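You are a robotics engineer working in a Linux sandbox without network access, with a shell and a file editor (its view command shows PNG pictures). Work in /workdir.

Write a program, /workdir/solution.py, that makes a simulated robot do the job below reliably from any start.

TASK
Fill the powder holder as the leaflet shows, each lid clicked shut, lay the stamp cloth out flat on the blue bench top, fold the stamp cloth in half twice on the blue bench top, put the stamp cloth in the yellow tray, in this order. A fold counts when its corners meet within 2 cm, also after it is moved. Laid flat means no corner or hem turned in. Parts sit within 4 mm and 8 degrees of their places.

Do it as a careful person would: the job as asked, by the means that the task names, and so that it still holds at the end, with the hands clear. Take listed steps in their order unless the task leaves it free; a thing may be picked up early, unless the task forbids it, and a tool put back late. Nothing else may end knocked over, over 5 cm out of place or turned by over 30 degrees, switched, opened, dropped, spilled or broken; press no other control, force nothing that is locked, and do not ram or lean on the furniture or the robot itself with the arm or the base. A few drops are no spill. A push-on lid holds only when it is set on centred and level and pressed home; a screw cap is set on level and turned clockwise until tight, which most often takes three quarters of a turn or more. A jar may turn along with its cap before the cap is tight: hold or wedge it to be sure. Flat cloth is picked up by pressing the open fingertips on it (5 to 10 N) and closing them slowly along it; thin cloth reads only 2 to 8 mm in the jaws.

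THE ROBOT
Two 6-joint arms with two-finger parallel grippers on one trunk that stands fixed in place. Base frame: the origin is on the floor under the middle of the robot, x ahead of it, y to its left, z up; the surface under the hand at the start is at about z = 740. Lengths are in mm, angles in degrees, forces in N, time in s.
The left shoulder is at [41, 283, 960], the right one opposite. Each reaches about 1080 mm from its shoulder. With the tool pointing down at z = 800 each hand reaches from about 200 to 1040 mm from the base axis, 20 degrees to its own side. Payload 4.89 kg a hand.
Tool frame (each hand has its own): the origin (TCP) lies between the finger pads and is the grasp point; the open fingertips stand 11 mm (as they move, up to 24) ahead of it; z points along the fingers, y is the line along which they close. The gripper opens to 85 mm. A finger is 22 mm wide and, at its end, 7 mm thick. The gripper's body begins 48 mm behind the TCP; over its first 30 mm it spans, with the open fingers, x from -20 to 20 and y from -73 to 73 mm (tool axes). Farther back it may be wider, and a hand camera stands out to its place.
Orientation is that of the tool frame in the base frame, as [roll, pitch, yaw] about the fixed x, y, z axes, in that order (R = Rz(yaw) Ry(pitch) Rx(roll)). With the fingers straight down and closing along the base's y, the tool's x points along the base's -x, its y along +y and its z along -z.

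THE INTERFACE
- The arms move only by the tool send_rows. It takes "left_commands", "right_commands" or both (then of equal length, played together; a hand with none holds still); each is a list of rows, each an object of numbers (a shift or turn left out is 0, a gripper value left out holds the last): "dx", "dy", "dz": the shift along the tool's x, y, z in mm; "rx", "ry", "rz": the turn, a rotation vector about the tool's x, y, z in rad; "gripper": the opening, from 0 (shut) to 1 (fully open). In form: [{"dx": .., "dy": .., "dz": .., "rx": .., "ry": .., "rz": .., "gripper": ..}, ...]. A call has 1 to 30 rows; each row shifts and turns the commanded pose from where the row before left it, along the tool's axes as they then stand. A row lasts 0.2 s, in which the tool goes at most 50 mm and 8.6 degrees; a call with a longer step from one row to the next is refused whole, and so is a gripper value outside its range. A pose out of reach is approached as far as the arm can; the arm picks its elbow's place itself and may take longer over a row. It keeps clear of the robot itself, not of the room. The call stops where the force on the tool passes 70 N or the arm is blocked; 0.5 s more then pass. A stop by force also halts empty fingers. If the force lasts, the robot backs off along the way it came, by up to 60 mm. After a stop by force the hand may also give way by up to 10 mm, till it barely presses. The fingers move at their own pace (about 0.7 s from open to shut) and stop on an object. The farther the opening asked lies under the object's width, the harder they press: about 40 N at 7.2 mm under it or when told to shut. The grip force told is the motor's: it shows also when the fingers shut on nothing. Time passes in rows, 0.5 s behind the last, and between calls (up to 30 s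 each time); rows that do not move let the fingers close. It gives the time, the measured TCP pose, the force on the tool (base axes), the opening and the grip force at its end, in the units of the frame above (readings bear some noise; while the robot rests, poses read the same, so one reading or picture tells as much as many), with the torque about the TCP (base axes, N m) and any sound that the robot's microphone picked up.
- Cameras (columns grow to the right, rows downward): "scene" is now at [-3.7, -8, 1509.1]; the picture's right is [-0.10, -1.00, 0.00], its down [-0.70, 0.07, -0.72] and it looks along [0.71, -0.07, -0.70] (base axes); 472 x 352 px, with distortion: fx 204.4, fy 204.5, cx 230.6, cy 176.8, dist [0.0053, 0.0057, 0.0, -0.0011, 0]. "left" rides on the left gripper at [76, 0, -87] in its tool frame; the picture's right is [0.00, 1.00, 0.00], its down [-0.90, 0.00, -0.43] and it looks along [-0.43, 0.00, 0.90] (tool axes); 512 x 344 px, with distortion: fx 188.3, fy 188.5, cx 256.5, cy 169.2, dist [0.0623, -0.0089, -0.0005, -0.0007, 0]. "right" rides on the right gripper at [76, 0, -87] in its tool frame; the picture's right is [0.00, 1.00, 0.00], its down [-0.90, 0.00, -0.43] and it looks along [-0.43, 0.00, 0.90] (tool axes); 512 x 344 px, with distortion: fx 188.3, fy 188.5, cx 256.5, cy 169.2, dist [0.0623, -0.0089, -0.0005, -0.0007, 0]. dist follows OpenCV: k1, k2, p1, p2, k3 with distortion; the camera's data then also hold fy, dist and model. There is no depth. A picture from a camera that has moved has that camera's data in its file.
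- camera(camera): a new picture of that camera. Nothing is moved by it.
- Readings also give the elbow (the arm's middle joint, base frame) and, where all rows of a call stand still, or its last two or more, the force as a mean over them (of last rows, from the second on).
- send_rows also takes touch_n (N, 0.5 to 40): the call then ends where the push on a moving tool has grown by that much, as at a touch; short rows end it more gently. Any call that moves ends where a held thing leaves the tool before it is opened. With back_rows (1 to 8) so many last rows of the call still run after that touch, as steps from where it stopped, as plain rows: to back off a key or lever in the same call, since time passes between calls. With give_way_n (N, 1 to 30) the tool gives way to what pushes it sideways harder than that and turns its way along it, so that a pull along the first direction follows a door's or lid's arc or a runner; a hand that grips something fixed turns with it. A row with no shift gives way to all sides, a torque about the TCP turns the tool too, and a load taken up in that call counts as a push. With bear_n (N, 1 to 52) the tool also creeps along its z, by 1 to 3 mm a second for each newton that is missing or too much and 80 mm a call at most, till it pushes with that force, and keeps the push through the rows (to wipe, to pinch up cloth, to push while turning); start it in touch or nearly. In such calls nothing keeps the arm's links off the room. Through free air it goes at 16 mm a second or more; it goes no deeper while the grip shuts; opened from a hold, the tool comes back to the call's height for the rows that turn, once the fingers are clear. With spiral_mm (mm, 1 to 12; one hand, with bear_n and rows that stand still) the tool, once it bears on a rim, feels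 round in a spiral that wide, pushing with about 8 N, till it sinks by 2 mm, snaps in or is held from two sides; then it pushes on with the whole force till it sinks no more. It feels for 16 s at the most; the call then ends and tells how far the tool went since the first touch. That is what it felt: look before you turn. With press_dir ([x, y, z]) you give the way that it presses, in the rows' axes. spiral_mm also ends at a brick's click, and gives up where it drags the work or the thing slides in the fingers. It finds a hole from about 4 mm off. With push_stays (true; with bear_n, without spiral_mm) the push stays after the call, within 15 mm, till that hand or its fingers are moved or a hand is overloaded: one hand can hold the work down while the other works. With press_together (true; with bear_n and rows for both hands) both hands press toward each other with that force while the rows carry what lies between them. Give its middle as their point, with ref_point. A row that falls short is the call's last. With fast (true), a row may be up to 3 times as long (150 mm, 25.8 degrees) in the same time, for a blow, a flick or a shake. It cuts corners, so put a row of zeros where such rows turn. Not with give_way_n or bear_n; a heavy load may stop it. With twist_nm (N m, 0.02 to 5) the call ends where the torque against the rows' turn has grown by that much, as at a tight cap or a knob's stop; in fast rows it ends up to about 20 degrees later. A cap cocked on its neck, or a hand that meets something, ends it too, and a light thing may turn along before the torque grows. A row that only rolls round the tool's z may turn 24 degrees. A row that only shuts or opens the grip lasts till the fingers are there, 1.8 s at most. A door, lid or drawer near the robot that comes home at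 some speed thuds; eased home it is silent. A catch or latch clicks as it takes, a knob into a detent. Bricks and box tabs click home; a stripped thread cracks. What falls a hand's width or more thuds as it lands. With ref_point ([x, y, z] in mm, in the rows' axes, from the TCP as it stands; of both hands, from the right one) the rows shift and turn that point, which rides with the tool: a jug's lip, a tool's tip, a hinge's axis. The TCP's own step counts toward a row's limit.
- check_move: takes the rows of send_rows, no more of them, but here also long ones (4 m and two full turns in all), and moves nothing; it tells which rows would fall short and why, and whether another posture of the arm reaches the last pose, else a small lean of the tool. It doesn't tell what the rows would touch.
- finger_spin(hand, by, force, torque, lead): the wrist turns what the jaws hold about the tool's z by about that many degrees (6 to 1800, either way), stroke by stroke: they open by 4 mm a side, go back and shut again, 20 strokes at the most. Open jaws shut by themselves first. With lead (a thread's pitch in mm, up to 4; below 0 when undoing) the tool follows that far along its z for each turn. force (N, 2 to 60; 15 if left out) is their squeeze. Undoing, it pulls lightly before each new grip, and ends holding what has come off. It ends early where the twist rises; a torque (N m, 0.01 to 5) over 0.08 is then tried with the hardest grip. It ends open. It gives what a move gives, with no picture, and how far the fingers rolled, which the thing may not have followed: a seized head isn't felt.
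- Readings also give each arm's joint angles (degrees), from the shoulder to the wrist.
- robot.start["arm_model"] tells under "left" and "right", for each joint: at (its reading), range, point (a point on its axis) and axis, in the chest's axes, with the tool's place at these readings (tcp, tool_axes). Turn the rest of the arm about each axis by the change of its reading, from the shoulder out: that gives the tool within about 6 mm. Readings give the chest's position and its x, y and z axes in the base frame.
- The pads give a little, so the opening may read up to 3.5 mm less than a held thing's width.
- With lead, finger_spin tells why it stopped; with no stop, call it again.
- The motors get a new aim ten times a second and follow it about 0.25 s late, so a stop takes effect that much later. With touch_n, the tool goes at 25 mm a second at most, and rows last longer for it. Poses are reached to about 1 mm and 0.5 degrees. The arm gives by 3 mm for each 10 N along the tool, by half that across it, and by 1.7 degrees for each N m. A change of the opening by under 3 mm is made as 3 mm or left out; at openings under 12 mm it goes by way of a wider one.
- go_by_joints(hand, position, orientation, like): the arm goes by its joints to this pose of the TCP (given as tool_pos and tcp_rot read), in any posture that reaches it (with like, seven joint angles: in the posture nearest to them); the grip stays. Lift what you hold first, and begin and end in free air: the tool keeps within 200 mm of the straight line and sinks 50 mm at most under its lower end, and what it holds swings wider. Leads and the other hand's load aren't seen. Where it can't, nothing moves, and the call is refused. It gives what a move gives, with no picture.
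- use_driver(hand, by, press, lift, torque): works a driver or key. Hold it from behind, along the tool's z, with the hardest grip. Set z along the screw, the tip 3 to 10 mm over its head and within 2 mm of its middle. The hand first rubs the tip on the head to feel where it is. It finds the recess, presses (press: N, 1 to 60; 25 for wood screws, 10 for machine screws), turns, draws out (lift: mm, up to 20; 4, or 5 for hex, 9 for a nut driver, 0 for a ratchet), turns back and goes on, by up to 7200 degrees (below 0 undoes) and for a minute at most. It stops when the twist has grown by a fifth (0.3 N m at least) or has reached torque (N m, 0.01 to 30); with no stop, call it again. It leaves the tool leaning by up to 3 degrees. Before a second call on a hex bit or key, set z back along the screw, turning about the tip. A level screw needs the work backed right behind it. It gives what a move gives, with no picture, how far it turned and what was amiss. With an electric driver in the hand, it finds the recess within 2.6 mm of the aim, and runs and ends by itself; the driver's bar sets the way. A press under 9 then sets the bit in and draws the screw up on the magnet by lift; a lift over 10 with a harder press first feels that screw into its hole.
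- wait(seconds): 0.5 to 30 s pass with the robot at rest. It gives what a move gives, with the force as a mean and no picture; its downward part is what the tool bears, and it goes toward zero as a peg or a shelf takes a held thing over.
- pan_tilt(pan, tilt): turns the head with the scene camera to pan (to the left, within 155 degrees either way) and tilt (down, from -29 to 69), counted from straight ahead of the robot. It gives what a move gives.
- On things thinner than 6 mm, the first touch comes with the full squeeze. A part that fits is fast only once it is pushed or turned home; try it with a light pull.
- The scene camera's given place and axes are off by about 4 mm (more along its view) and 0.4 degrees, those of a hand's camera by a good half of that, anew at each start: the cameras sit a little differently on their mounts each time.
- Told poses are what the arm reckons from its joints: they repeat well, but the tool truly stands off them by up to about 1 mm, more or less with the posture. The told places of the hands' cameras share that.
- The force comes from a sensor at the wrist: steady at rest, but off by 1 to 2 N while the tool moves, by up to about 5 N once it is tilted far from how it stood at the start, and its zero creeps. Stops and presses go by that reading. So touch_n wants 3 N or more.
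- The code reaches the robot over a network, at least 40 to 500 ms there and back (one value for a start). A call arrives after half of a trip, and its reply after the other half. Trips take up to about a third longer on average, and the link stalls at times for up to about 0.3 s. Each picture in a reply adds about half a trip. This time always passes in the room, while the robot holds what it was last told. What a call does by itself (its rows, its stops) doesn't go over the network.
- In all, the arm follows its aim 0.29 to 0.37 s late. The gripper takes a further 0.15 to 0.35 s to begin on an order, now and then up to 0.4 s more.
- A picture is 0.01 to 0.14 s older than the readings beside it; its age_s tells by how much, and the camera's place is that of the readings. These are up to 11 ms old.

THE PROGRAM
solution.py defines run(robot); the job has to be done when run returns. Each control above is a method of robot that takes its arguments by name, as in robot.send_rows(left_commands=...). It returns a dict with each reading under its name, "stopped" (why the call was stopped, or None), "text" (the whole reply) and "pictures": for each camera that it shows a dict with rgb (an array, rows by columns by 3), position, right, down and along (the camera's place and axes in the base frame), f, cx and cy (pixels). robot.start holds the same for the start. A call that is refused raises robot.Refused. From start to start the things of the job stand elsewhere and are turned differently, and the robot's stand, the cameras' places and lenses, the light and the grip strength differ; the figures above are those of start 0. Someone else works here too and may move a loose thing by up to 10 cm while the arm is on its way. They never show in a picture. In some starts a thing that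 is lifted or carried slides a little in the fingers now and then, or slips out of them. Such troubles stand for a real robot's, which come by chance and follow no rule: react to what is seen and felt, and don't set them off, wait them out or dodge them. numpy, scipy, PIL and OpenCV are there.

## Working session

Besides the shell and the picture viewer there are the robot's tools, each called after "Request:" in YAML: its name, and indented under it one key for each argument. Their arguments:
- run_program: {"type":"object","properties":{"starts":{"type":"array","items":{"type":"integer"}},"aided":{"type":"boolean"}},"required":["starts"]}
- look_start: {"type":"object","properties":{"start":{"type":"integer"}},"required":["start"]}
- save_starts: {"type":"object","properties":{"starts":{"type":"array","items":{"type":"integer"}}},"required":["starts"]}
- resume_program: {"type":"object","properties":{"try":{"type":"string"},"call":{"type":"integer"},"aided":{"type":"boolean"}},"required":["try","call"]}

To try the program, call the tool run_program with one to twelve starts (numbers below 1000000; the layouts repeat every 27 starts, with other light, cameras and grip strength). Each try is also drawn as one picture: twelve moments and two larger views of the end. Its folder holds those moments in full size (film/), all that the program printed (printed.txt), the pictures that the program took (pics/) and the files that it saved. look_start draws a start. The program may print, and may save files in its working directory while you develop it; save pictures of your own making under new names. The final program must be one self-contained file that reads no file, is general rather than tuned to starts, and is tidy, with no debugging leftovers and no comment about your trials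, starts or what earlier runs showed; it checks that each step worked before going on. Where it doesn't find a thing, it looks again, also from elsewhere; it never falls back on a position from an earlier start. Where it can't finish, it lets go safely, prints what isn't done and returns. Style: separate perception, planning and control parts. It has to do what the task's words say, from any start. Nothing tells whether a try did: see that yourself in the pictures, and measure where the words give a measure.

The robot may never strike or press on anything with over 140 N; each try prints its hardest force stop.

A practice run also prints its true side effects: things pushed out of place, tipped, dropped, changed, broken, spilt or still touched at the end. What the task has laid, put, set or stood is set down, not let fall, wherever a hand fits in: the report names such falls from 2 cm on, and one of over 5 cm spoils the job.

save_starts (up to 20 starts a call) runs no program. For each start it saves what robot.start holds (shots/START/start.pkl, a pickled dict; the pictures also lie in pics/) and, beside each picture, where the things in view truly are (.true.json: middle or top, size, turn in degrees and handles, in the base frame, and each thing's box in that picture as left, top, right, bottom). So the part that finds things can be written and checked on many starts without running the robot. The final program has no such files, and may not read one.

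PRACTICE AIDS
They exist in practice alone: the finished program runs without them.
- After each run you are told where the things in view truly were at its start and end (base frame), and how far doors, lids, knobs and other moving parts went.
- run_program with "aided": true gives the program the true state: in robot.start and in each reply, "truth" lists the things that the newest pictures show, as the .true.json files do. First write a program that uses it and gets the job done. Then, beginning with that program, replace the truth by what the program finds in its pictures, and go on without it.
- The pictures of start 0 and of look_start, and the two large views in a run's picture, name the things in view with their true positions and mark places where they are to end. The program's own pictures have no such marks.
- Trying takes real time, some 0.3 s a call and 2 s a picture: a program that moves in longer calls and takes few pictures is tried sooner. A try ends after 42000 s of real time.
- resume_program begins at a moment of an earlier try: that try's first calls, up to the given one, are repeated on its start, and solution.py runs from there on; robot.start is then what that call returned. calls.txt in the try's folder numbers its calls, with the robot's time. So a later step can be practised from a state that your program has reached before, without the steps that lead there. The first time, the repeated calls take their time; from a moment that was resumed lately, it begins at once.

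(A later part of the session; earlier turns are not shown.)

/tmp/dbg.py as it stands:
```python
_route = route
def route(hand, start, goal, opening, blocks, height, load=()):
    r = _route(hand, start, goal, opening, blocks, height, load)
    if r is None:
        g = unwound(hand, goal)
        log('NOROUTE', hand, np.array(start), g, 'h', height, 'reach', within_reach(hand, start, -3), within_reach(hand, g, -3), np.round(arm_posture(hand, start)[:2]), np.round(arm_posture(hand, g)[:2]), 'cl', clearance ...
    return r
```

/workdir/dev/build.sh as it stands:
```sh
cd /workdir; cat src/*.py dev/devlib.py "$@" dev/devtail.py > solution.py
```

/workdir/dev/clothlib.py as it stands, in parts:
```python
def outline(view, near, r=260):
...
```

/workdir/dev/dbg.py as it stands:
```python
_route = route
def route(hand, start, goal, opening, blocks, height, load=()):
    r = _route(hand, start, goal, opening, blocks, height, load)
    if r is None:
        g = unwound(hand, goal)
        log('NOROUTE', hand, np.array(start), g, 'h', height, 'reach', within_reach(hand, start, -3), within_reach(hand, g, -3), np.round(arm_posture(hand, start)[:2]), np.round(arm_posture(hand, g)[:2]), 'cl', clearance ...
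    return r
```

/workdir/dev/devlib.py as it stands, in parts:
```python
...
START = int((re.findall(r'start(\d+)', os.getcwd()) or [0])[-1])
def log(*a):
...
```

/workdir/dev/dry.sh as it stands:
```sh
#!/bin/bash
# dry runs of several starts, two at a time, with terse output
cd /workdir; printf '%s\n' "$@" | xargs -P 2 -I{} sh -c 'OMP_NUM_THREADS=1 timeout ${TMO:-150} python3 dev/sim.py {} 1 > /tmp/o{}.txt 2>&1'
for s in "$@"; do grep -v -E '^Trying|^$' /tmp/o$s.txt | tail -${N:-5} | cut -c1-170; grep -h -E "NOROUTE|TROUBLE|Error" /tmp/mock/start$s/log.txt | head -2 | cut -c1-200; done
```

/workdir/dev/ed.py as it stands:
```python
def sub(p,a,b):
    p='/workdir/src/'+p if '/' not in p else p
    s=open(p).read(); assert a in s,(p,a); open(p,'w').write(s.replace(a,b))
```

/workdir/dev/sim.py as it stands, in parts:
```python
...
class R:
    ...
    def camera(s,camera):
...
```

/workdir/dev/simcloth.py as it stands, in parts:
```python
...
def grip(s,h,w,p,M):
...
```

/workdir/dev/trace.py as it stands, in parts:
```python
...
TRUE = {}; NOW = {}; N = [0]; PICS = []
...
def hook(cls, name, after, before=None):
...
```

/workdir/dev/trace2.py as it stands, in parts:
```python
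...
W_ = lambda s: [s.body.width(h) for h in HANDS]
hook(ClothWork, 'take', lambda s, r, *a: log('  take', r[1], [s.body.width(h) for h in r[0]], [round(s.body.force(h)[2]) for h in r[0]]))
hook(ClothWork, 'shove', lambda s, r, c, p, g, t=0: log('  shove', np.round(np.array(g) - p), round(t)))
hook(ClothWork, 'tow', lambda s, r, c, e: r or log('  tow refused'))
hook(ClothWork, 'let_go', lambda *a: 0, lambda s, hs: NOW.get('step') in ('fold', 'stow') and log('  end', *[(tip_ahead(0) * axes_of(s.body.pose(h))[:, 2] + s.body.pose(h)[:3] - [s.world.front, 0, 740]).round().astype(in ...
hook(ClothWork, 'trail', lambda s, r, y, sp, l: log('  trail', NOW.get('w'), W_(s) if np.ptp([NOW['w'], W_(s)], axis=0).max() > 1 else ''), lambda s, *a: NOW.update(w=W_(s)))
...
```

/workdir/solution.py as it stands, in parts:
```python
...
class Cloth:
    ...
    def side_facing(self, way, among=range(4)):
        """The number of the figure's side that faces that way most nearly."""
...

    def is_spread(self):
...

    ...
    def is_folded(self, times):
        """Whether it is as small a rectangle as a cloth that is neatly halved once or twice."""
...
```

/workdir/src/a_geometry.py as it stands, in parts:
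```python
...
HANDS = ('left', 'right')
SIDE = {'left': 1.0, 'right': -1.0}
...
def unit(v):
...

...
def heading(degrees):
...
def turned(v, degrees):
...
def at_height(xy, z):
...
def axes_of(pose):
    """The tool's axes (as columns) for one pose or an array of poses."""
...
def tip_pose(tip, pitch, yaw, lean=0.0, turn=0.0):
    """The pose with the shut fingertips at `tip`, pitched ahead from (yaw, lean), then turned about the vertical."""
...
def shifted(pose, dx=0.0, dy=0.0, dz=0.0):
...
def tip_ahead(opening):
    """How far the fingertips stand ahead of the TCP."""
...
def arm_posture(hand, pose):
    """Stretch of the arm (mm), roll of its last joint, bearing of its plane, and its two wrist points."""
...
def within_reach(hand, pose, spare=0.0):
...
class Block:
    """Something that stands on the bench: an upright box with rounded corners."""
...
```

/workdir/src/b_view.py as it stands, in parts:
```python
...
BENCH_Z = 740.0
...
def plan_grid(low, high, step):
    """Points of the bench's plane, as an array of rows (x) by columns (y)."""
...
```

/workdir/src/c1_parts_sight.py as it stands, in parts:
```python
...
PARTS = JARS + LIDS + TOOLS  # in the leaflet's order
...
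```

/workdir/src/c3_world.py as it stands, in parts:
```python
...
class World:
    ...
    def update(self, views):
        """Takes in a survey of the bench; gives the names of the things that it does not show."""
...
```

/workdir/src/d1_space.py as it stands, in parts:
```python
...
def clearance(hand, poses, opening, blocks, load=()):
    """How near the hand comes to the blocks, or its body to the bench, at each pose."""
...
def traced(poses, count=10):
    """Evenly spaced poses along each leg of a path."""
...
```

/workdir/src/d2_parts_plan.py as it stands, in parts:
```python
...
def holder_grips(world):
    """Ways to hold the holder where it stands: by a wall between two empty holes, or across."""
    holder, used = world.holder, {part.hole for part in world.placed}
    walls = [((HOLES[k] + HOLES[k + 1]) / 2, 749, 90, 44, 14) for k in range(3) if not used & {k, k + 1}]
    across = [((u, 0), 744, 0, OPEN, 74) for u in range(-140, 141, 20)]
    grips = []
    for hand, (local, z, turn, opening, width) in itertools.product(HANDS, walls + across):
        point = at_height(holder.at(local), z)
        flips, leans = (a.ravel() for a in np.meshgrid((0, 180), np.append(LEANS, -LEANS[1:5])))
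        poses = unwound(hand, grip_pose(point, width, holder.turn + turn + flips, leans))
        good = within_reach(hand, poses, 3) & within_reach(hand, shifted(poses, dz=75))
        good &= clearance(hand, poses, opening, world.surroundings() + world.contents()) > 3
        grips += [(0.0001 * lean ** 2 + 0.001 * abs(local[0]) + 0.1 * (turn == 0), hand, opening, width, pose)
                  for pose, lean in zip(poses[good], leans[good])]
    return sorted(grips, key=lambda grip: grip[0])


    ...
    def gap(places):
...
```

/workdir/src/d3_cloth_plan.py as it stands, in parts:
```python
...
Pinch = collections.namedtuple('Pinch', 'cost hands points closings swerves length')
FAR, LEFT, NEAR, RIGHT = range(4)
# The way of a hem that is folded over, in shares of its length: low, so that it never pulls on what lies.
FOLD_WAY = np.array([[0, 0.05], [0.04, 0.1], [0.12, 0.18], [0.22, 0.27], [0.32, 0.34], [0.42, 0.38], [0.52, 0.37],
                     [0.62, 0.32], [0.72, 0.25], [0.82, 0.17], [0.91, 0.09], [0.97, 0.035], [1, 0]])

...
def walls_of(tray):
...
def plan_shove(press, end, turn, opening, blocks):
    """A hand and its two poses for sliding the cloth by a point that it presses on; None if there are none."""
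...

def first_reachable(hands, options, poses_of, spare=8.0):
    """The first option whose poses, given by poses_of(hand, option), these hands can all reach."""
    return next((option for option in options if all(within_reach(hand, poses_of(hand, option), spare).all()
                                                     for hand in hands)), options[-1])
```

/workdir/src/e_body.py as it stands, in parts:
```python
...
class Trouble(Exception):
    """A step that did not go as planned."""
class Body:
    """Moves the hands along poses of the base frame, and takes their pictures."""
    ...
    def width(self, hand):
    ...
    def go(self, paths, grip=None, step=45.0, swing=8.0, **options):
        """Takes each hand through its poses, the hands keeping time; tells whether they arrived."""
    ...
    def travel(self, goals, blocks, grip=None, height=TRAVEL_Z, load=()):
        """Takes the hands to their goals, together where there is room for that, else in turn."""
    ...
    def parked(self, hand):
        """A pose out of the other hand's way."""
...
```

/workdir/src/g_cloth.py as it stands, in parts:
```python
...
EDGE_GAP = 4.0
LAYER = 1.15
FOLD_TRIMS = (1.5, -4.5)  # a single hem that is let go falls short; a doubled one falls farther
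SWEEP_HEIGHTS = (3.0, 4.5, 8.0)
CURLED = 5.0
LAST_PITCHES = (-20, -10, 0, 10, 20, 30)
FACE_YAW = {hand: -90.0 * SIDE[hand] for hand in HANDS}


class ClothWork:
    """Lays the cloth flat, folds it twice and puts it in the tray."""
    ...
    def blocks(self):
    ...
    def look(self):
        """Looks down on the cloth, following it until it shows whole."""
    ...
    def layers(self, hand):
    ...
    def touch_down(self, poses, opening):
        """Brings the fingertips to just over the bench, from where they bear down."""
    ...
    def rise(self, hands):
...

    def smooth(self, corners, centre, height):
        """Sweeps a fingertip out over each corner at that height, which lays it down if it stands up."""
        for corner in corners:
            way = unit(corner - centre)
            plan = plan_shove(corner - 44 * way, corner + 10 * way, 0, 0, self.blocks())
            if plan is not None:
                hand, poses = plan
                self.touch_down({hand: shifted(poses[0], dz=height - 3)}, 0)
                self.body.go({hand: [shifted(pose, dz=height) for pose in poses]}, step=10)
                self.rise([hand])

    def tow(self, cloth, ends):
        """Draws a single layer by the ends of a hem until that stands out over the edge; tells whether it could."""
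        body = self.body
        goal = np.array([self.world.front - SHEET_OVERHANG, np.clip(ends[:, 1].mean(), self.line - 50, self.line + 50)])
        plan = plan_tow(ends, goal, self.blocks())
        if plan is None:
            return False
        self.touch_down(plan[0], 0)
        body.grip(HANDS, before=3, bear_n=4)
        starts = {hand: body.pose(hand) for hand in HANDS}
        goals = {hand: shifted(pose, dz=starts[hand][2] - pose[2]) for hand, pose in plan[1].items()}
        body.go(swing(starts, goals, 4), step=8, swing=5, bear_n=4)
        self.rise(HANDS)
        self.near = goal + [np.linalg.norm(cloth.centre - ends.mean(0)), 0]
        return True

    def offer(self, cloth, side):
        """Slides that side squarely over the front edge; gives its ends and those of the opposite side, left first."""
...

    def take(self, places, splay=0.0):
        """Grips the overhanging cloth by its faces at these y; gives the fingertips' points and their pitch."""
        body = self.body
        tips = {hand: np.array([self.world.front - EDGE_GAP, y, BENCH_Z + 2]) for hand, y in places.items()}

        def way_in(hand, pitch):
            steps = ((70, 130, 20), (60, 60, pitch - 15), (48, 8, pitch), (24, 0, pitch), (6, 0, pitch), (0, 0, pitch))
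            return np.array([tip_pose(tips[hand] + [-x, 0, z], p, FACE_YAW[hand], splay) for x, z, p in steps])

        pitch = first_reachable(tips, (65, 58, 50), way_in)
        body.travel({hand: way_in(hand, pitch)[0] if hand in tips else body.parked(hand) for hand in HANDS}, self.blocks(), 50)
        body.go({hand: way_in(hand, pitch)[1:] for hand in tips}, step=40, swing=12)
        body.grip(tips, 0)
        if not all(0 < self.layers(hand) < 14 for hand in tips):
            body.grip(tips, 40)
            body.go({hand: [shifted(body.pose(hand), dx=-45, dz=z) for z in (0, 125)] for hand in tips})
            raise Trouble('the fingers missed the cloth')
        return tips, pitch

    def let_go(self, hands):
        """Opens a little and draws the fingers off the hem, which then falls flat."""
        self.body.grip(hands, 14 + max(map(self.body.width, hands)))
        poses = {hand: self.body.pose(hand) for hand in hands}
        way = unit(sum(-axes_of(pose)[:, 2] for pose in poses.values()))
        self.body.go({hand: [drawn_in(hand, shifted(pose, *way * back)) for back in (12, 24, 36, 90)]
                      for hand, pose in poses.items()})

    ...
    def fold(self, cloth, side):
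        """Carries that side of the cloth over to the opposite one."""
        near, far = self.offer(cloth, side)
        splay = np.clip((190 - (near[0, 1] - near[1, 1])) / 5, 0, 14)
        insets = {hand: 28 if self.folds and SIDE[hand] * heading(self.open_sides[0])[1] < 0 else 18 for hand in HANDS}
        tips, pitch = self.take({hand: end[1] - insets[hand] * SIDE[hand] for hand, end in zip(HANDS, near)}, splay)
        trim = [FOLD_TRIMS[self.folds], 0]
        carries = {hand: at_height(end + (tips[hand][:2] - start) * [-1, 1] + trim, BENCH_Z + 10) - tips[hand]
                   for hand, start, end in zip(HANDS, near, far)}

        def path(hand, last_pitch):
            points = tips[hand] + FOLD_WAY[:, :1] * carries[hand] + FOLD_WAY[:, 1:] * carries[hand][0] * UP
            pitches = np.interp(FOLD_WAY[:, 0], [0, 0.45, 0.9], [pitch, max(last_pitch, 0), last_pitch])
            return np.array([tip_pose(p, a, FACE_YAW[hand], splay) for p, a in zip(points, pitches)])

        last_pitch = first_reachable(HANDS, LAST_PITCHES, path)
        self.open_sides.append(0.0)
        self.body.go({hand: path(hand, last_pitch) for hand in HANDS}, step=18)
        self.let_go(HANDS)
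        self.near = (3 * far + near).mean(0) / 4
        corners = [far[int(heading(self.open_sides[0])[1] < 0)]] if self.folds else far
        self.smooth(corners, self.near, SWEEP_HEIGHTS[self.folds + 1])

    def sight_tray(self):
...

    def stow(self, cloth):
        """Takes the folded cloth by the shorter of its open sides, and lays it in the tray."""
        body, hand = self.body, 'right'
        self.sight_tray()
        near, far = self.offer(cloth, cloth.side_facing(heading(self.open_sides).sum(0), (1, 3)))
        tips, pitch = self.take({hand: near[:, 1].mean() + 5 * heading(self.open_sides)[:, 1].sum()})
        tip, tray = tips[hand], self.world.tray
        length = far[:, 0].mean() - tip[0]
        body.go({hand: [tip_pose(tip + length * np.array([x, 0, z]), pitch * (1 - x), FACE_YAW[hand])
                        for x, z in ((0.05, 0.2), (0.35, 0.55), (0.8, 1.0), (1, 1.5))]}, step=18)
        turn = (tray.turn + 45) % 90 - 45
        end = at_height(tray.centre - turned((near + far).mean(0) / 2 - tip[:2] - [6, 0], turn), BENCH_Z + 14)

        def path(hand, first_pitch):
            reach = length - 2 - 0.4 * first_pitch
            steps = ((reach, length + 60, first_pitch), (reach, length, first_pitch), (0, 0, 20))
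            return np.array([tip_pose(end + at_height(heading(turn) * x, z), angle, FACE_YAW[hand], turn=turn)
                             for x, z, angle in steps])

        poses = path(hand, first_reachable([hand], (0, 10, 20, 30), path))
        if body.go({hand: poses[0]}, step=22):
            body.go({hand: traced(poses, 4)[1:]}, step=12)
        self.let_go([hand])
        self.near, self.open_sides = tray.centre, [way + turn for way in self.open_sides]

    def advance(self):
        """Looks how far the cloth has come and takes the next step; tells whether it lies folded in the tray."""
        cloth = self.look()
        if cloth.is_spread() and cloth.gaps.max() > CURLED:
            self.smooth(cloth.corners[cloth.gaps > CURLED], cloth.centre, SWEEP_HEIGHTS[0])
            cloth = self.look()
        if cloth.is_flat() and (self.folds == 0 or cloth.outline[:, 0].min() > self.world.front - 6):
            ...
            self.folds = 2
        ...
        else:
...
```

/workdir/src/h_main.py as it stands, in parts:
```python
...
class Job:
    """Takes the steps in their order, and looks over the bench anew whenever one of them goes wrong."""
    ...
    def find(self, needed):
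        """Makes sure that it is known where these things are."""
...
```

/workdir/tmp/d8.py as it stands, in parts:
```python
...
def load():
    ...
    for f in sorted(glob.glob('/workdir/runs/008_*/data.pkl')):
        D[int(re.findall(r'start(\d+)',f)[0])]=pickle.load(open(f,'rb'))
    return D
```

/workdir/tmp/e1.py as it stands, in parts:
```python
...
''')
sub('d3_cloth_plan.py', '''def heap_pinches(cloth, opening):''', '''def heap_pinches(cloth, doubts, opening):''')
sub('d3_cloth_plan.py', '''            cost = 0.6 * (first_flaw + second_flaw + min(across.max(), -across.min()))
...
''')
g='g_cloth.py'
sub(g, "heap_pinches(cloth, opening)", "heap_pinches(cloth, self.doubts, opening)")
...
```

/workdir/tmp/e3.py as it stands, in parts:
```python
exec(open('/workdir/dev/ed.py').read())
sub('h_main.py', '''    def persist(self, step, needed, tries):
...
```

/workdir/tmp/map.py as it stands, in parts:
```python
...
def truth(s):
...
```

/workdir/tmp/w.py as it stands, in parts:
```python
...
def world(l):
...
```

View /workdir/tmp/a.png

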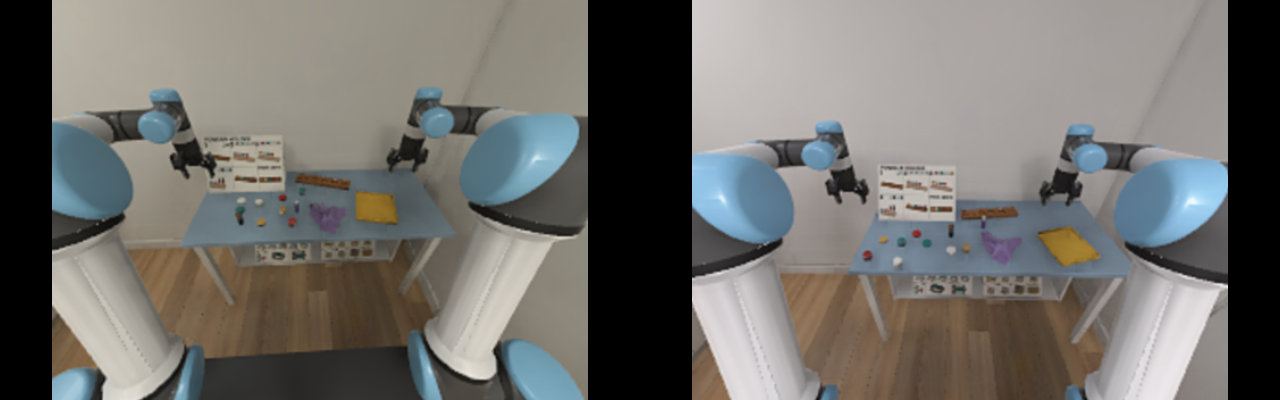

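```bash
cd /workdir; cat > /tmp/e.py <<'E'
exec(open('/workdir/dev/ed.py').read())
sub('d2_parts_plan.py', """        grips += [(0.0001 * lean ** 2 + 0.001 * abs(local[0]) + 0.1 * (turn == 0), hand, opening, width, pose)
                  for pose, lean in zip(poses[good], leans[good])]""", """        costs = 0.0001 * (leans ** 2 + np.abs(poses[:, 3])) + 0.001 * abs(local[0]) + 0.1 * (turn == 0)
        grips += [(cost, hand, opening, width, pose) for cost, pose in zip(costs[good], poses[good])]""")
sub('g_cloth.py', """        corners = [far[int(heading(self.open_sides[0])[1] < 0)]] if self.folds else far
        self.smooth(corners, self.near, SWEEP_HEIGHTS[self.folds + 1])
""", "")
sub('g_cloth.py', """SWEEP_HEIGHTS = (3.0, 4.5, 8.0)
CURLED = 5.0
""", """SWEEP_HEIGHT = 3.6
""")
sub('g_cloth.py', "(1.5, -4.5)", "(1.5, -3.0)")
s=open('/workdir/src/g_cloth.py').read()
i,j=s.index('    def smooth('),s.index('    def tow(')
s=s[:i]+'''    def smooth(self, cloth):
        """Sweeps a fingertip out over each corner, just above the cloth, which lays it down if it stands up."""
        for corner in cloth.corners:
            way = unit(corner - cloth.centre)
            plan = plan_shove(corner - 40 * way, corner + 4 * way, 0, 0, self.blocks())
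            if plan is not None:
                hand, poses = plan
                self.touch_down({hand: poses[0]}, 0)
                self.body.go({hand: [shifted(pose, dz=SWEEP_HEIGHT) for pose in poses]}, step=10)
                self.rise([hand])

'''+s[j:]
i,j=s.index('    def stow('),s.index('    def advance(')
s=s[:i]+'''    def stow(self, cloth):
        """Takes the folded cloth by its crease and draws it into the tray, so that its corners trail flat."""
        body, hand = self.body, 'right'
        self.sight_tray()
        near, far = self.offer(cloth, cloth.side_facing(-heading(self.open_sides[1])))
        tips, pitch = self.take({hand: near[:, 1].mean()}, height=6)
        tip, tray = tips[hand], self.world.tray
        length = far[:, 0].mean() - tip[0]
        body.go({hand: [tip_pose(tip + length * np.array([x, 0, z]), pitch * (1 - x), FACE_YAW[hand])
                        for x, z in ((0.05, 0.2), (0.35, 0.55), (0.75, 0.95), (0.85, 1.5))]}, step=18)
        turn = (tray.turn + 45) % 90 - 45
        last = tip[0] - (near + far)[:, 0].mean() / 2 - 5

        def path(hand, first_pitch):
            first = tray.half.min() - 0.4 * first_pitch
            steps = ((first, length + 75, first_pitch), (first, length + 24, first_pitch), (last, 16, 28))
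            return np.array([tip_pose(at_height(tray.centre + heading(turn) * x, BENCH_Z + z), angle, FACE_YAW[hand],
                                      turn=turn) for x, z, angle in steps])

        poses = path(hand, first_reachable([hand], (0, 10, 20, 30, 40), path))
        if body.go({hand: poses[0]}, step=22):
            body.go({hand: traced(poses, 4)[1:]}, step=12)
        self.let_go([hand], 20)
        self.near, self.open_sides = tray.centre, [way + turn for way in self.open_sides]

'''+s[j:]
open('/workdir/src/g_cloth.py','w').write(s)
sub('g_cloth.py', "def take(self, places, splay=0.0):", "def take(self, places, splay=0.0, height=2.0):")
sub('g_cloth.py', "y, BENCH_Z + 2]) for hand", "y, BENCH_Z + height]) for hand")
sub('g_cloth.py', """        body.travel({hand: way_in(hand, pitch)[0] if hand in tips else body.parked(hand) for hand in HANDS}, self.blocks(), 50)
""", """        goals = {hand: way_in(hand, pitch)[0] if hand in tips else body.parked(hand) for hand in HANDS}
        body.travel(goals, self.blocks(), 46 + 2 * height)
""")
sub('g_cloth.py', "if not all(0 < self.layers(hand) < 14 for", "if not all(0 < self.layers(hand) < 20 for")
sub('g_cloth.py', "def let_go(self, hands):", "def let_go(self, hands, play=14):")
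sub('g_cloth.py', "self.body.grip(hands, 14 + max(", "self.body.grip(hands, play + max(")
sub('g_cloth.py', """        if cloth.is_spread() and cloth.gaps.max() > CURLED:
            self.smooth(cloth.corners[cloth.gaps > CURLED], cloth.centre, SWEEP_HEIGHTS[0])
""", """        if cloth.is_spread() and cloth.outline[:, 0].min() > self.world.front - 6:
            self.smooth(cloth)
""")
E
python3 /tmp/e.py
cat > dev/x22.py <<'E'
# ---- logging of the corners while the pack is carried; looks round the smoothing
def corners_(b):
    t = truth(b).get('stamp cloth'); return None if not t else np.array(t['own_corners'])
def presmooth(s, c):
    q = corners_(s.body)
    if q is not None: log('  gaps', [float(c.gaps[np.linalg.norm(c.corners - p[:2], axis=1).argmin()].round(1)) for p in q])
    log('SMOOTH', 3.0)
hook(ClothWork, 'smooth', lambda *a: 0, presmooth)
hook(ClothWork, 'look', lambda s, c: NOW.update(cloth=c, work=s))
def hang_(s, tag):
    s.body.look('right'); q = corners_(s.body); p = s.body.pose('right'); tip = p[:3] + tip_ahead(0) * axes_of(p)[:, 2]
    if q is not None: log('  ', tag, turned((q - tip)[:, :2], -((s.world.tray.turn + 45) % 90 - 45)).round().astype(int).tolist(), (q - tip)[:, 2].round().astype(int).tolist(), s.body.width('right'))
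    if SIDEVIEW: s.body.robot.camera(camera='scene')
SIDEVIEW = False
_go = Body.go
def go_(self, paths, *a, **k):
    r = _go(self, paths, *a, **k)
    if NOW.get('step') == 'stow' and k.get('step') in (22, 12) and self.width('right') < 24: hang_(NOW['work'], 'hang' if k['step'] == 22 else 'laid')
    return r
Body.go = go_
E
cat > dev/x23.py <<'E'
# ---- resume just before the stow
SIDEVIEW = True
def _run(robot):
    job = Job(robot); body, world = job.body, job.world
    body.mount = {h: np.array(m) for h, m in MOUNTS.get(START, {}).items()}
    world.placed = list(PARTS); job.find(['cloth', 'tray'])
    work = ClothWork(body, world); c = work.look(); q = corners_(body)
    work.folds, work.open_sides = 2, [90.0 * np.sign(q[:, 1].mean() - c.centre[1]), 0.0]
    work.stow(c); c = work.look(); log('RESULT', c.is_folded(2), world.tray.gap(c.outline).max().round(), 'off', turned(c.centre - world.tray.centre, -((world.tray.turn + 45) % 90 - 45)).round())
    print(''.join(l for l in open('log.txt') if not l.startswith(('survey', 'CLOTH'))))
_run0 = _run
def run(robot):
    try: _run0(robot)
    except Exception:
        import traceback; print(traceback.format_exc())
E
python3 - <<'E'
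import re,glob,json
M={}
for p in glob.glob('/workdir/runs/019_start*/log.txt'):
    s=int(re.findall(r'start(\d+)',p)[0]); M[s]={m[1]:json.loads(m[2]) for m in re.finditer(r'mount (\w+) (\[.*\])',open(p).read())}
open('/workdir/dev/x23.py','a').write(f'MOUNTS = {M}\n')
for s in (629,622,628,624,620,625):
    L=open(f'/workdir/runs/019_start{s}/log.txt').read().split('\n'); i=L.index('STOW'); t=int(re.search(r' t(\d+)',L[i-1])[1])
    print(s,t,[l for l in open(f'/workdir/runs/019_start{s}/calls.txt').read().split('\n') if 'camera' in l and abs(float(l.split()[1])-t)<0.6])
E
cat dev/devtail.py; bash dev/build.sh dev/trace.py dev/trace2.py dev/dbg.py dev/x22.py;  B=1 SKIP=1 TMO=200 N=1 timeout 420 dev/dry.sh 0 & SKIP=1 TMO=200 N=1 timeout 420 dev/dry.sh 19; wait; for s in 0 19; do sed -n '/^SMOOTH/,/DONE/p' /tmp/mock/start$s/log.txt | tail -9 | cut -c1-130; done
```

```text
629 639 ['324 639.2 s camera']
622 544 ['301 543.8 s camera']
628 696 ['317 696.5 s camera']
624 574 []
620 704 ['354 703.9 s camera']
625 677 ['319 677.4 s camera']

_run = run
def run(robot):
    try: _run(robot)
    except Exception:
        import traceback; log(traceback.format_exc())
    log('END real', time.time() - T0)
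19 calls 104 pics 18 clock 238 cpu 21 placed 10
TypeError: <lambda>() got an unexpected keyword argument 'height'
0 calls 104 pics 18 clock 238 cpu 22 placed 10
TypeError: <lambda>() got an unexpected keyword argument 'height'
  File "/workdir/solution.py", line 1725, in stow
    tips, pitch = self.take({hand: near[:, 1].mean()}, height=6)
                  ~~~~~~~~~^^^^^^^^^^^^^^^^^^^^^^^^^^^^^^^^^^^^^
  File "/workdir/solution.py", line 1881, in g
    r = f(self, *a, **k); after(self, r, *a, **k); return r
                          ~~~~~^^^^^^^^^^^^^^^^^^
TypeError: <lambda>() got an unexpected keyword argument 'height'

END real 21.8
  File "/workdir/solution.py", line 1725, in stow
    tips, pitch = self.take({hand: near[:, 1].mean()}, height=6)
                  ~~~~~~~~~^^^^^^^^^^^^^^^^^^^^^^^^^^^^^^^^^^^^^
  File "/workdir/solution.py", line 1881, in g
    r = f(self, *a, **k); after(self, r, *a, **k); return r
                          ~~~~~^^^^^^^^^^^^^^^^^^
TypeError: <lambda>() got an unexpected keyword argument 'height'

END real 20.8
```

```bash
cd /workdir; sed -i "s/hook(ClothWork, 'take', lambda s, r, \*a:/hook(ClothWork, 'take', lambda s, r, *a, **k:/; s/hook(ClothWork, 'let_go', lambda \*a: 0, lambda s, hs:/hook(ClothWork, 'let_go', lambda *a: 0, lambda s, hs, *a:/" dev/trace2.py; bash dev/build.sh dev/trace.py dev/trace2.py dev/dbg.py dev/x22.py;  B=1 SKIP=1 TMO=200 N=1 timeout 420 dev/dry.sh 0 & SKIP=1 TMO=200 N=1 timeout 420 dev/dry.sh 19; wait; for s in 0 19; do sed -n '/^SMOOTH/,/DONE/p' /tmp/mock/start$s/log.txt | tail -7 | cut -c1-130; done; bash dev/build.sh dev/trace.py dev/trace2.py dev/dbg.py dev/x22.py dev/x23.py; python3 -c "import ast;ast.parse(open('solution.py').read())"
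```

```text
19 calls 110 pics 21 clock 259 cpu 23 placed 10
0 calls 110 pics 21 clock 260 cpu 23 placed 10
STOW
  shove [-149.0, 0.0] 0
L10 p18 t232 0.243 [146,120,146,120] g2 | 
  take 65 [4.8] [0]
  end [240, -426, 16, 28, 4.8]
L11 p21 t260 0.231 [143,117,143,118] g2 | 
DONE
STOW
  shove [-122.0, -0.0] 0
L10 p18 t231 0.245 [148,121,148,120] g2 | 
  take 65 [4.8] [0]
  end [266, -463, 16, 28, 4.8]
L11 p21 t259 0.232 [144,117,144,116] g2 | 
DONE
```

Request:
resume_program:
  try: "019_start629"
  call: 324
  aided: true

```text
start 629: the program ran to its end; ended at 639 s after 0 calls; force stops 0; side effects: none; picture: runs/021_start629/film.png
truly, at the start (base frame, mm): powder holder middle [970.0, -98.0, 749.0], turned -76.0 degrees; champagne powder jar middle [852.0, 65.0, 757.0], turned -7.0 degrees; white powder jar middle [880.0, 365.0, 757.0], turned -24.0 degrees; teal powder jar middle [807.0, 415.0, 757.0], turned 24.0 degrees; ruby powder jar middle [882.0, 197.0, 757.0], turned 45.0 degrees; anti static dabber middle [815.0, 306.0, 776.0], turned -5.0 degrees; powder brush middle [672.0, 116.0, 776.0], turned 96.0 degrees; gold jar lid middle [758.0, 41.0, 746.0], turned 44.0 degrees; white jar lid middle [643.0, 436.0, 746.0], turned -102.0 degrees; teal jar lid middle [780.0, 244.0, 746.0], turned -105.0 degrees; red jar lid middle [752.0, 155.0, 746.0], turned -26.0 degrees; stamp cloth middle [737.0, -120.0, 758.0], its own corners [[743.0, -47.0, 741.0], [810.0, -88.0, 741.0], [792.0, -234.0, 755.0], [613.0, -163.0, 765.0]], 30% lying open; blue bench top top [869.0, -75.0, 740.0], turned -90.0 degrees; cloth tray top [891.0, -410.0, 744.0], turned -101.0 degrees; yellow tray middle [891.0, -410.0, 751.0], turned -101.0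 degrees; powder leaflet middle [1039.0, 320.0, 873.0], turned -90.0 degrees
truly, at the end (base frame, mm): powder holder middle [1015.0, -69.0, 749.0], turned -100.0 degrees; champagne powder jar middle [1045.0, 58.0, 762.0], turned -4.0 degrees; white powder jar middle [1034.0, 0.0, 762.0], turned -47.0 degrees; teal powder jar middle [1026.0, -57.0, 762.0], turned -7.0 degrees; ruby powder jar middle [1015.0, -113.0, 762.0], turned 35.0 degrees; anti static dabber middle [1006.0, -163.0, 781.0], turned -34.0 degrees; powder brush middle [998.0, -205.0, 781.0], turned 73.0 degrees; gold jar lid middle [1045.0, 58.0, 778.0], turned 53.0 degrees; white jar lid middle [1034.0, 0.0, 778.0], turned -144.0 degrees; teal jar lid middle [1026.0, -57.0, 778.0], turned -150.0 degrees; red jar lid middle [1015.0, -113.0, 778.0], turned -41.0 degrees; stamp cloth middle [775.0, 16.0, 744.0], its own corners [[832.0, 88.0, 747.0], [828.0, 87.0, 741.0], [834.0, 85.0, 742.0], [832.0, 82.0, 744.0]], 27% lying open; blue bench top top [869.0, -75.0, 740.0], turned -90.0 degrees; cloth tray top [891.0, -410.0, 744.0], turned -101.0 degrees; yellow tray middle [891.0, -410.0, 751.0], turned -101.0 degrees
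Traceback (most recent call last):
  File "solution.py", line 1978, in run
    try: _run0(robot)
         ~~~~~^^^^^^^
  File "solution.py", line 1971, in _run
    world.placed = list(PARTS); job.find(['cloth', 'tray'])
                                ~~~~~~~~^^^^^^^^^^^^^^^^^^^
  File "solution.py", line 1786, in find
    self.missing = survey(self.body, self.world, needed)
                   ~~~~~~^^^^^^^^^^^^^^^^^^^^^^^^^^^^^^^
  File "solution.py", line 1224, in survey
    body.travel({hand: [x, y * SIDE[hand], z, yaw, lean, 0] for hand in HANDS}, world.blocks(), OPEN)
                                                                                ~~~~~~~~~~~~^^
  File "solution.py", line 632, in blocks
    return self.surroundings(without) + self.contents(without) + [self.holder] * bool(self.holder)
                                        ~~~~~~~~~~~~~^^^^^^^^^
  File "solution.py", line 628, in contents
    return [Block(self.seat(part), part.seat + part.height + 1, radius=max(part.width / 2, part.disc + 1))
                  ~~~~~~~~~^^^^^^
  File "solution.py", line 618, in seat
    return at_height(self.holder.at(HOLES[part.hole]), part.seat)
                     ^^^^^^^^^^^^^^
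AttributeError: 'NoneType' object has no attribute 'at'
```

```bash
ls /workdir/runs | tail -2
```

```text
020_start641
021_start629
```

```bash
cd /workdir; python3 - <<'E'
s=open('dev/x23.py').read()
s=s.replace("world.placed = list(PARTS); job.find(['cloth', 'tray'])","job.find(['cloth', 'tray']); world.loose = {}; world.holder = Block(TRUE['powder holder']['centre'][:2], 830, (150, 45), -100)")
open('dev/x23.py','w').write(s)
E
grep -n "class Block" -A8 src/a_geometry.py; sed -n '/^def survey/,/^def \|^class /p' src/f_holder.py | head -24; bash dev/build.sh dev/trace.py dev/trace2.py dev/dbg.py dev/x22.py dev/x23.py
```

```text
135:class Block:
136-    """Something that stands on the bench: an upright box with rounded corners."""
137-
138-    def __init__(self, centre, top, half=(0.0, 0.0), turn=0.0, radius=0.0):
139-        self.centre, self.top, self.turn, self.radius = np.array(centre[:2], float), top, turn, radius
140-        self.half = np.array(half, float)
141-
142-    def at(self, local):
143-        """Where points given along and across the box lie."""
def survey(body, world, needed):
    """Looks over the bench, again from elsewhere if a needed thing does not show; gives the things not found."""
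    for stations in SURVEYS:
        views = []
        for x, y, z, yaw, lean in stations:
            body.travel({hand: [x, y * SIDE[hand], z, yaw, lean, 0] for hand in HANDS}, world.blocks(), OPEN)
            views += [body.look(hand) for hand in HANDS]
        missing = world.update(views)
        if not set(needed) & set(missing):
            break
    return missing


class HolderWork:
```

Request:
resume_program:
  try: "019_start629"
  call: 324
  aided: true

```text
start 629: the program ran to its end; ended at 708 s after 34 calls; force stops 0; side effects: none; picture: runs/022_start629/film.png
truly, at the start (base frame, mm): powder holder middle [970.0, -98.0, 749.0], turned -76.0 degrees; champagne powder jar middle [852.0, 65.0, 757.0], turned -7.0 degrees; white powder jar middle [880.0, 365.0, 757.0], turned -24.0 degrees; teal powder jar middle [807.0, 415.0, 757.0], turned 24.0 degrees; ruby powder jar middle [882.0, 197.0, 757.0], turned 45.0 degrees; anti static dabber middle [815.0, 306.0, 776.0], turned -5.0 degrees; powder brush middle [672.0, 116.0, 776.0], turned 96.0 degrees; gold jar lid middle [758.0, 41.0, 746.0], turned 44.0 degrees; white jar lid middle [643.0, 436.0, 746.0], turned -102.0 degrees; teal jar lid middle [780.0, 244.0, 746.0], turned -105.0 degrees; red jar lid middle [752.0, 155.0, 746.0], turned -26.0 degrees; stamp cloth middle [737.0, -120.0, 758.0], its own corners [[743.0, -47.0, 741.0], [810.0, -88.0, 741.0], [792.0, -234.0, 755.0], [613.0, -163.0, 765.0]], 30% lying open; blue bench top top [869.0, -75.0, 740.0], turned -90.0 degrees; cloth tray top [891.0, -410.0, 744.0], turned -101.0 degrees; yellow tray middle [891.0, -410.0, 751.0], turned -101.0 degrees; powder leaflet middle [1039.0, 320.0, 873.0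], turned -90.0 degrees
truly, at the end (base frame, mm): powder holder middle [1015.0, -69.0, 749.0], turned -100.0 degrees; champagne powder jar middle [1045.0, 58.0, 762.0], turned -4.0 degrees; white powder jar middle [1034.0, 0.0, 762.0], turned -47.0 degrees; teal powder jar middle [1026.0, -57.0, 762.0], turned -7.0 degrees; ruby powder jar middle [1015.0, -113.0, 762.0], turned 35.0 degrees; anti static dabber middle [1006.0, -163.0, 781.0], turned -34.0 degrees; powder brush middle [998.0, -205.0, 781.0], turned 73.0 degrees; gold jar lid middle [1045.0, 58.0, 778.0], turned 53.0 degrees; white jar lid middle [1034.0, 0.0, 778.0], turned -144.0 degrees; teal jar lid middle [1026.0, -57.0, 778.0], turned -150.0 degrees; red jar lid middle [1015.0, -113.0, 778.0], turned -41.0 degrees; stamp cloth middle [884.0, -408.0, 750.0], its own corners [[951.0, -345.0, 764.0], [930.0, -362.0, 745.0], [957.0, -365.0, 754.0], [953.0, -357.0, 752.0]], 26% lying open; blue bench top top [869.0, -75.0, 740.0], turned -90.0 degrees; cloth tray top [891.0, -410.0, 744.0], turned -101.0 degrees; yellow tray middle [891.0, -410.0, 751.0], turned -101.0 degrees
L00 p7 t658 0.260 [150,124,153,125] g4 | [[232,88,7],[228,87,1],[234,85,2],[232,82,4]] open 0.27 top 19 d [7,6,4,6,6,7] e 1.0
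STOW
  shove [-137.0, -4.0] 0
L01 p9 t677 0.259 [148,124,154,125] g3 | [[97,83,6],[93,82,1],[99,80,2],[96,77,4]] open 0.26 top 19 d [6,6,4,6,5,6] e 1.0
  take 65 [4.3] [-3]
   hang [[3, 67], [-30, 55], [-12, 54], [-2, 53]] [-100, -100, -109, -104] 4.1
   laid [[96, 71], [76, 54], [104, 53], [98, 61]] [5, -12, -2, -5] 4.3
  end [245, -401, 17, 28, 4.3]
L02 p12 t708 0.252 [147,129,150,117] g9 | [[351,-345,24],[330,-362,5],[357,-365,14],[353,-357,12]] open 0.26 top 29 d [33,28,9,17,23,24] e 1.0
RESULT True -20.0 off [-9.0, 2.0]
```

```bash
ls /workdir/runs | tail -2; ls /workdir/runs/022*/pics
```

```text
021_start629
022_start629
373_left.json
373_left.png
375_left.json
375_left.png
376_right.json
376_right.png
378_left.json
378_left.png
379_right.json
379_right.png
381_left.json
381_left.png
382_right.json
382_right.png
384_left.json
384_left.png
386_right.json
386_right.png
394_left.json
394_left.png
400_right.json
400_right.png
401_scene.json
401_scene.png
403_right.json
403_right.png
404_scene.json
404_scene.png
408_right.json
408_right.png
```

```bash
cd /workdir; P=runs/022_start629/pics; python3 - <<'E'
import cv2, numpy as np
P='/workdir/runs/022_start629/'
def c(f,b,s): im=cv2.imread(P+f)[b[1]:b[3],b[0]:b[2]]; return cv2.resize(im,(480,400),interpolation=cv2.INTER_CUBIC)
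ims=[c('pics/400_right.png',(136,90,376,290),2),c('pics/403_right.png',(106,90,406,340),2),c('top_02.png',(60,80,320,297),2)]
cv2.imwrite('/workdir/tmp/a.png',np.hstack(ims))
E
```

```text
(no output)
```

View /workdir/tmp/a.png

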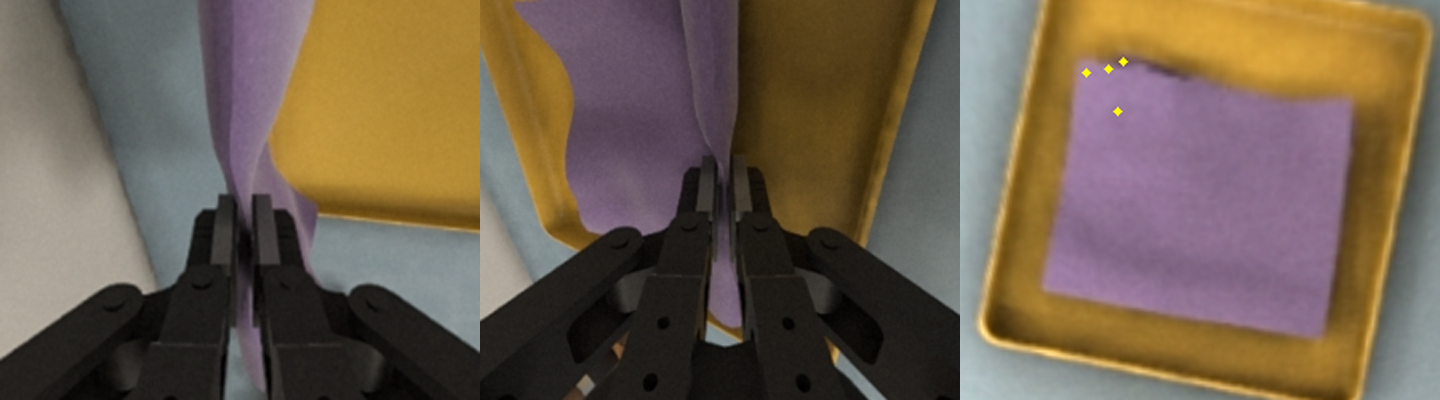

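```bash
cd /workdir; cat > /tmp/e.py <<'E'
exec(open('/workdir/dev/ed.py').read())
s=open('/workdir/src/g_cloth.py').read()
i,j=s.index('    def stow('),s.index('    def advance(')
s=s[:i]+'''    def stow(self, cloth):
        """Takes the folded cloth by its crease and draws it into the tray, so that its corners trail flat."""
        body, hand = self.body, 'right'
        self.sight_tray()
        near, far = self.offer(cloth, cloth.side_facing(-heading(self.open_sides[1])))
        length = far[:, 0].mean() - self.world.front + EDGE_GAP
        plan = plan_stow(self.world.tray, length, (far - near)[:, 0].mean(), self.blocks())
        if plan is None:
            raise Trouble('the tray is out of reach')
        tips, pitch = self.take({hand: near[:, 1].mean()}, height=6, yaws={hand: STOW_YAW})
        lift = [tip_pose(tips[hand] + length * np.array([x, 0, z]), pitch * (1 - x), STOW_YAW)
                for x, z in ((0.05, 0.2), (0.35, 0.55), (0.75, 0.95), (0.85, 1.6))]
        turn, poses = plan
        if body.go({hand: lift}, step=18) and body.go({hand: poses[0]}, step=22):
            body.go({hand: traced(poses, 3)[1:]}, step=12)
        self.let_go([hand], 20)
        self.near, self.open_sides = self.world.tray.centre, [way + turn for way in self.open_sides]

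'''+s[j:]
open('/workdir/src/g_cloth.py','w').write(s)
sub('g_cloth.py', "def take(self, places, splay=0.0, height=2.0):", "def take(self, places, splay=0.0, height=2.0, yaws=FACE_YAW):")
sub('g_cloth.py', "[-x, 0, z], p, FACE_YAW[hand], splay) for x, z, p in steps", "[-x, 0, z], p, yaws[hand], splay) for x, z, p in steps")
sub('g_cloth.py', "FACE_YAW = {hand: -90.0 * SIDE[hand] for hand in HANDS}\n", "")
sub('d3_cloth_plan.py', "FAR, LEFT, NEAR, RIGHT = range(4)\n", "FAR, LEFT, NEAR, RIGHT = range(4)\nFACE_YAW = {hand: -90.0 * SIDE[hand] for hand in HANDS}\nSTOW_YAW = -90.0\n")
sub('d3_cloth_plan.py', "def first_reachable(", '''def plan_stow(tray, length, depth, blocks):
    """The bearing of a wall of the tray, and poses that draw a folded cloth in over it; None if there are none.

    The cloth is `depth` long, and `length` of it hangs from the right hand. The rim keeps its layers together.
    """
    wall, rim = tray.half.mean(), tray.top - BENCH_Z
    steps = [(wall + 48, length + 70), (wall + 48, length + 7), (wall - 10, length + 5),
             (wall - 0.6 * length, rim + 0.55 * length), (wall - length, rim + 0.1 * length), (depth / 2 - length - 4, 16)]
    turns = tray.turn % 90 + np.array([0, 90, -90])
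    for last_pitch, first_pitch, lean, turn in itertools.product((28, 18, 8), (0, 15, 30), (0, -8), turns):
        pitches = np.interp(range(6), [2, 5], [first_pitch, last_pitch])
        poses = np.array([tip_pose(at_height(tray.centre + heading(turn) * x, BENCH_Z + z), pitch, STOW_YAW, lean, turn)
                          for (x, z), pitch in zip(steps, pitches)])
        hem = tray.centre + turned(plan_grid((wall + 48, -75), (wall + 70, 76), 15.0), turn)
        if (within_reach('right', poses, 6).all() and clearance('right', traced(poses), 24, blocks).min() > 2
                and min(block.gap(hem).min() for block in blocks) > 5):
            return turn, poses
    return None


def first_reachable(''')
E
python3 /tmp/e.py; cat > /tmp/t.py <<'E'
import json,glob,numpy as np,re
exec(''.join(open(f).read() for f in sorted(glob.glob('/workdir/src/*.py'))))
ends={}
for s in range(27):
    T={}
    for f in glob.glob(f'/workdir/shots/{s}/pics/*.true.json'):
        j=json.load(open(f)); T.update({t['name']:t for t in (j if isinstance(j,list) else j.get('things',[]))})
    t=T.get('yellow tray') or T.get('cloth tray')
    if not t: print(s,'no tray',list(T)[:3]); continue
    c=(t.get('centre') or t.get('top'))[:2]; turn=[v for k,v in t.items() if 'turn' in k or 'yaw' in k][0]
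    tray=Block(c,762,(105,100),turn); out=[]
    for L,D in ((99,122),(127,150)):
        p=plan_stow(tray,L,D,walls_of(tray))
        out.append(p and (round(p[0]),p[1][1][3:].round().tolist(),p[1][-1][3:].round().tolist()))
    print(s,c,turn,out)
for p in (65,58,50):
    for F in (600,650):
        P=np.array([tip_pose(np.array([F-4-x,10,746+z]),q,-90) for x,z,q in ((70,130,20),(60,60,p-15),(48,8,p),(0,0,p))])
        print(p,F,within_reach('right',P,8),arm_posture('right',P)[1].round())
E
python3 /tmp/t.py; sed -n '/^def within_reach/,/^$/p' src/a_geometry.py
```

```text
0 [895.0, -431.0] -95.0 [(85, [-5.0, -0.0, 0.0], [-5.0, -0.0, 28.0]), (85, [-5.0, -0.0, 0.0], [-5.0, -0.0, 28.0])]
1 [787.0, -451.0] -113.0 [(67, [-23.0, -0.0, 0.0], [-23.0, -0.0, 28.0]), (67, [-23.0, -0.0, 0.0], [-23.0, -0.0, 28.0])]
2 [870.0, -459.0] -67.0 [(113, [23.0, -0.0, 0.0], [23.0, -0.0, 28.0]), (-67, [-157.0, -8.0, 0.0], [-153.0, -7.0, 28.0])]
3 [786.0, -443.0] -94.0 [(86, [-4.0, -0.0, 0.0], [-4.0, -0.0, 28.0]), (86, [-4.0, -0.0, 0.0], [-4.0, -0.0, 28.0])]
4 [900.0, -529.0] -90.0 [(90, [0.0, -0.0, 0.0], [0.0, -0.0, 28.0]), (90, [0.0, -0.0, 0.0], [0.0, -0.0, 28.0])]
5 [843.0, -450.0] -79.0 [(101, [11.0, -0.0, 0.0], [11.0, -0.0, 28.0]), (101, [11.0, -0.0, 0.0], [11.0, -0.0, 28.0])]
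6 [891.0, -510.0] -82.0 [(98, [8.0, -0.0, 0.0], [8.0, -0.0, 28.0]), (98, [8.0, -0.0, 0.0], [8.0, -0.0, 28.0])]
7 [759.0, -415.0] -82.0 [(8, [-82.0, -0.0, 0.0], [-82.0, -0.0, 28.0]), (98, [8.0, -0.0, 0.0], [8.0, -0.0, 28.0])]
8 [891.0, -410.0] -101.0 [(79, [-11.0, -0.0, 0.0], [-11.0, -0.0, 28.0]), (79, [-11.0, -0.0, 0.0], [-11.0, -0.0, 28.0])]
9 [833.0, -423.0] -110.0 [(70, [-20.0, -0.0, 0.0], [-20.0, -0.0, 28.0]), (70, [-20.0, -0.0, 0.0], [-20.0, -0.0, 28.0])]
10 [786.0, -449.0] -120.0 [(60, [-30.0, -0.0, 0.0], [-30.0, -0.0, 28.0]), (60, [-30.0, -0.0, 0.0], [-30.0, -0.0, 28.0])]
11 [811.0, -435.0] -113.0 [(67, [-23.0, -0.0, 0.0], [-23.0, -0.0, 28.0]), (67, [-23.0, -0.0, 0.0], [-23.0, -0.0, 28.0])]
12 [779.0, -365.0] -101.0 [(79, [-11.0, -0.0, 0.0], [-11.0, -0.0, 28.0]), (79, [-11.0, -0.0, 0.0], [-11.0, -0.0, 28.0])]
13 [869.0, -434.0] -77.0 [(103, [13.0, -0.0, 0.0], [13.0, -0.0, 28.0]), (103, [13.0, -0.0, 0.0], [13.0, -0.0, 28.0])]
14 [724.0, -377.0] -95.0 [(85, [-5.0, -0.0, 0.0], [-5.0, -0.0, 28.0]), (85, [-5.0, -0.0, 0.0], [-5.0, -0.0, 28.0])]
15 [751.0, -545.0] -75.0 [(15, [-75.0, -0.0, 0.0], [-75.0, -0.0, 28.0]), (105, [15.0, -0.0, 0.0], [15.0, -0.0, 28.0])]
16 [773.0, -371.0] -93.0 [(87, [-3.0, -0.0, 0.0], [-3.0, 0.0, 28.0]), (87, [-3.0, -0.0, 0.0], [-3.0, 0.0, 28.0])]
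17 [781.0, -378.0] -125.0 [(55, [-35.0, -0.0, 0.0], [-35.0, -0.0, 28.0]), (55, [-35.0, -0.0, 0.0], [-35.0, -0.0, 28.0])]
18 [894.0, -432.0] -97.0 [(83, [-7.0, -0.0, 0.0], [-7.0, -0.0, 28.0]), (83, [-7.0, -0.0, 0.0], [-7.0, -0.0, 28.0])]
19 [905.0, -445.0] -65.0 [(-65, [-155.0, -0.0, 15.0], [-155.0, -0.0, 28.0]), (-65, [-153.0, -8.0, 15.0], [-151.0, -7.0, 28.0])]
20 [760.0, -362.0] -81.0 [(9, [-81.0, -0.0, 0.0], [-81.0, -0.0, 28.0]), (99, [9.0, -0.0, 0.0], [9.0, -0.0, 28.0])]
21 [790.0, -438.0] -97.0 [(83, [-7.0, -0.0, 0.0], [-7.0, -0.0, 28.0]), (83, [-7.0, -0.0, 0.0], [-7.0, -0.0, 28.0])]
22 [772.0, -431.0] -79.0 [(11, [-79.0, -0.0, 0.0], [-79.0, -0.0, 28.0]), (101, [11.0, -0.0, 0.0], [11.0, -0.0, 28.0])]
23 [908.0, -429.0] -87.0 [(93, [3.0, -0.0, 0.0], [3.0, -0.0, 28.0]), (93, [3.0, -0.0, 0.0], [3.0, -0.0, 28.0])]
24 [861.0, -357.0] -78.0 [(102, [12.0, -0.0, 0.0], [12.0, -0.0, 28.0]), (102, [12.0, -0.0, 0.0], [12.0, -0.0, 28.0])]
25 [807.0, -367.0] -89.0 [(91, [1.0, -0.0, 0.0], [1.0, -0.0, 28.0]), (91, [1.0, -0.0, 0.0], [1.0, -0.0, 28.0])]
26 [744.0, -343.0] -81.0 [(9, [-81.0, -0.0, 0.0], [-81.0, -0.0, 28.0]), (99, [9.0, -0.0, 0.0], [9.0, -0.0, 28.0])]
65 600 [ True  True  True  True] [-124. -120. -113. -110.]
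65 650 [ True  True  True  True] [-121. -117. -110. -108.]
58 600 [ True  True  True  True] [-124. -122. -116. -114.]
58 650 [ True  True  True  True] [-121. -119. -114. -111.]
50 600 [ True  True  True  True] [-124. -123. -120. -117.]
50 650 [ True  True  True  True] [-121. -120. -117. -114.]
def within_reach(hand, pose, spare=0.0):
    stretch, roll, _, _, _ = arm_posture(hand, pose)
    return (stretch < 808.0 - spare) & (np.abs(roll) < 170.0 - spare / 3) & (wrist_bend(hand, pose) < 265.0)
```

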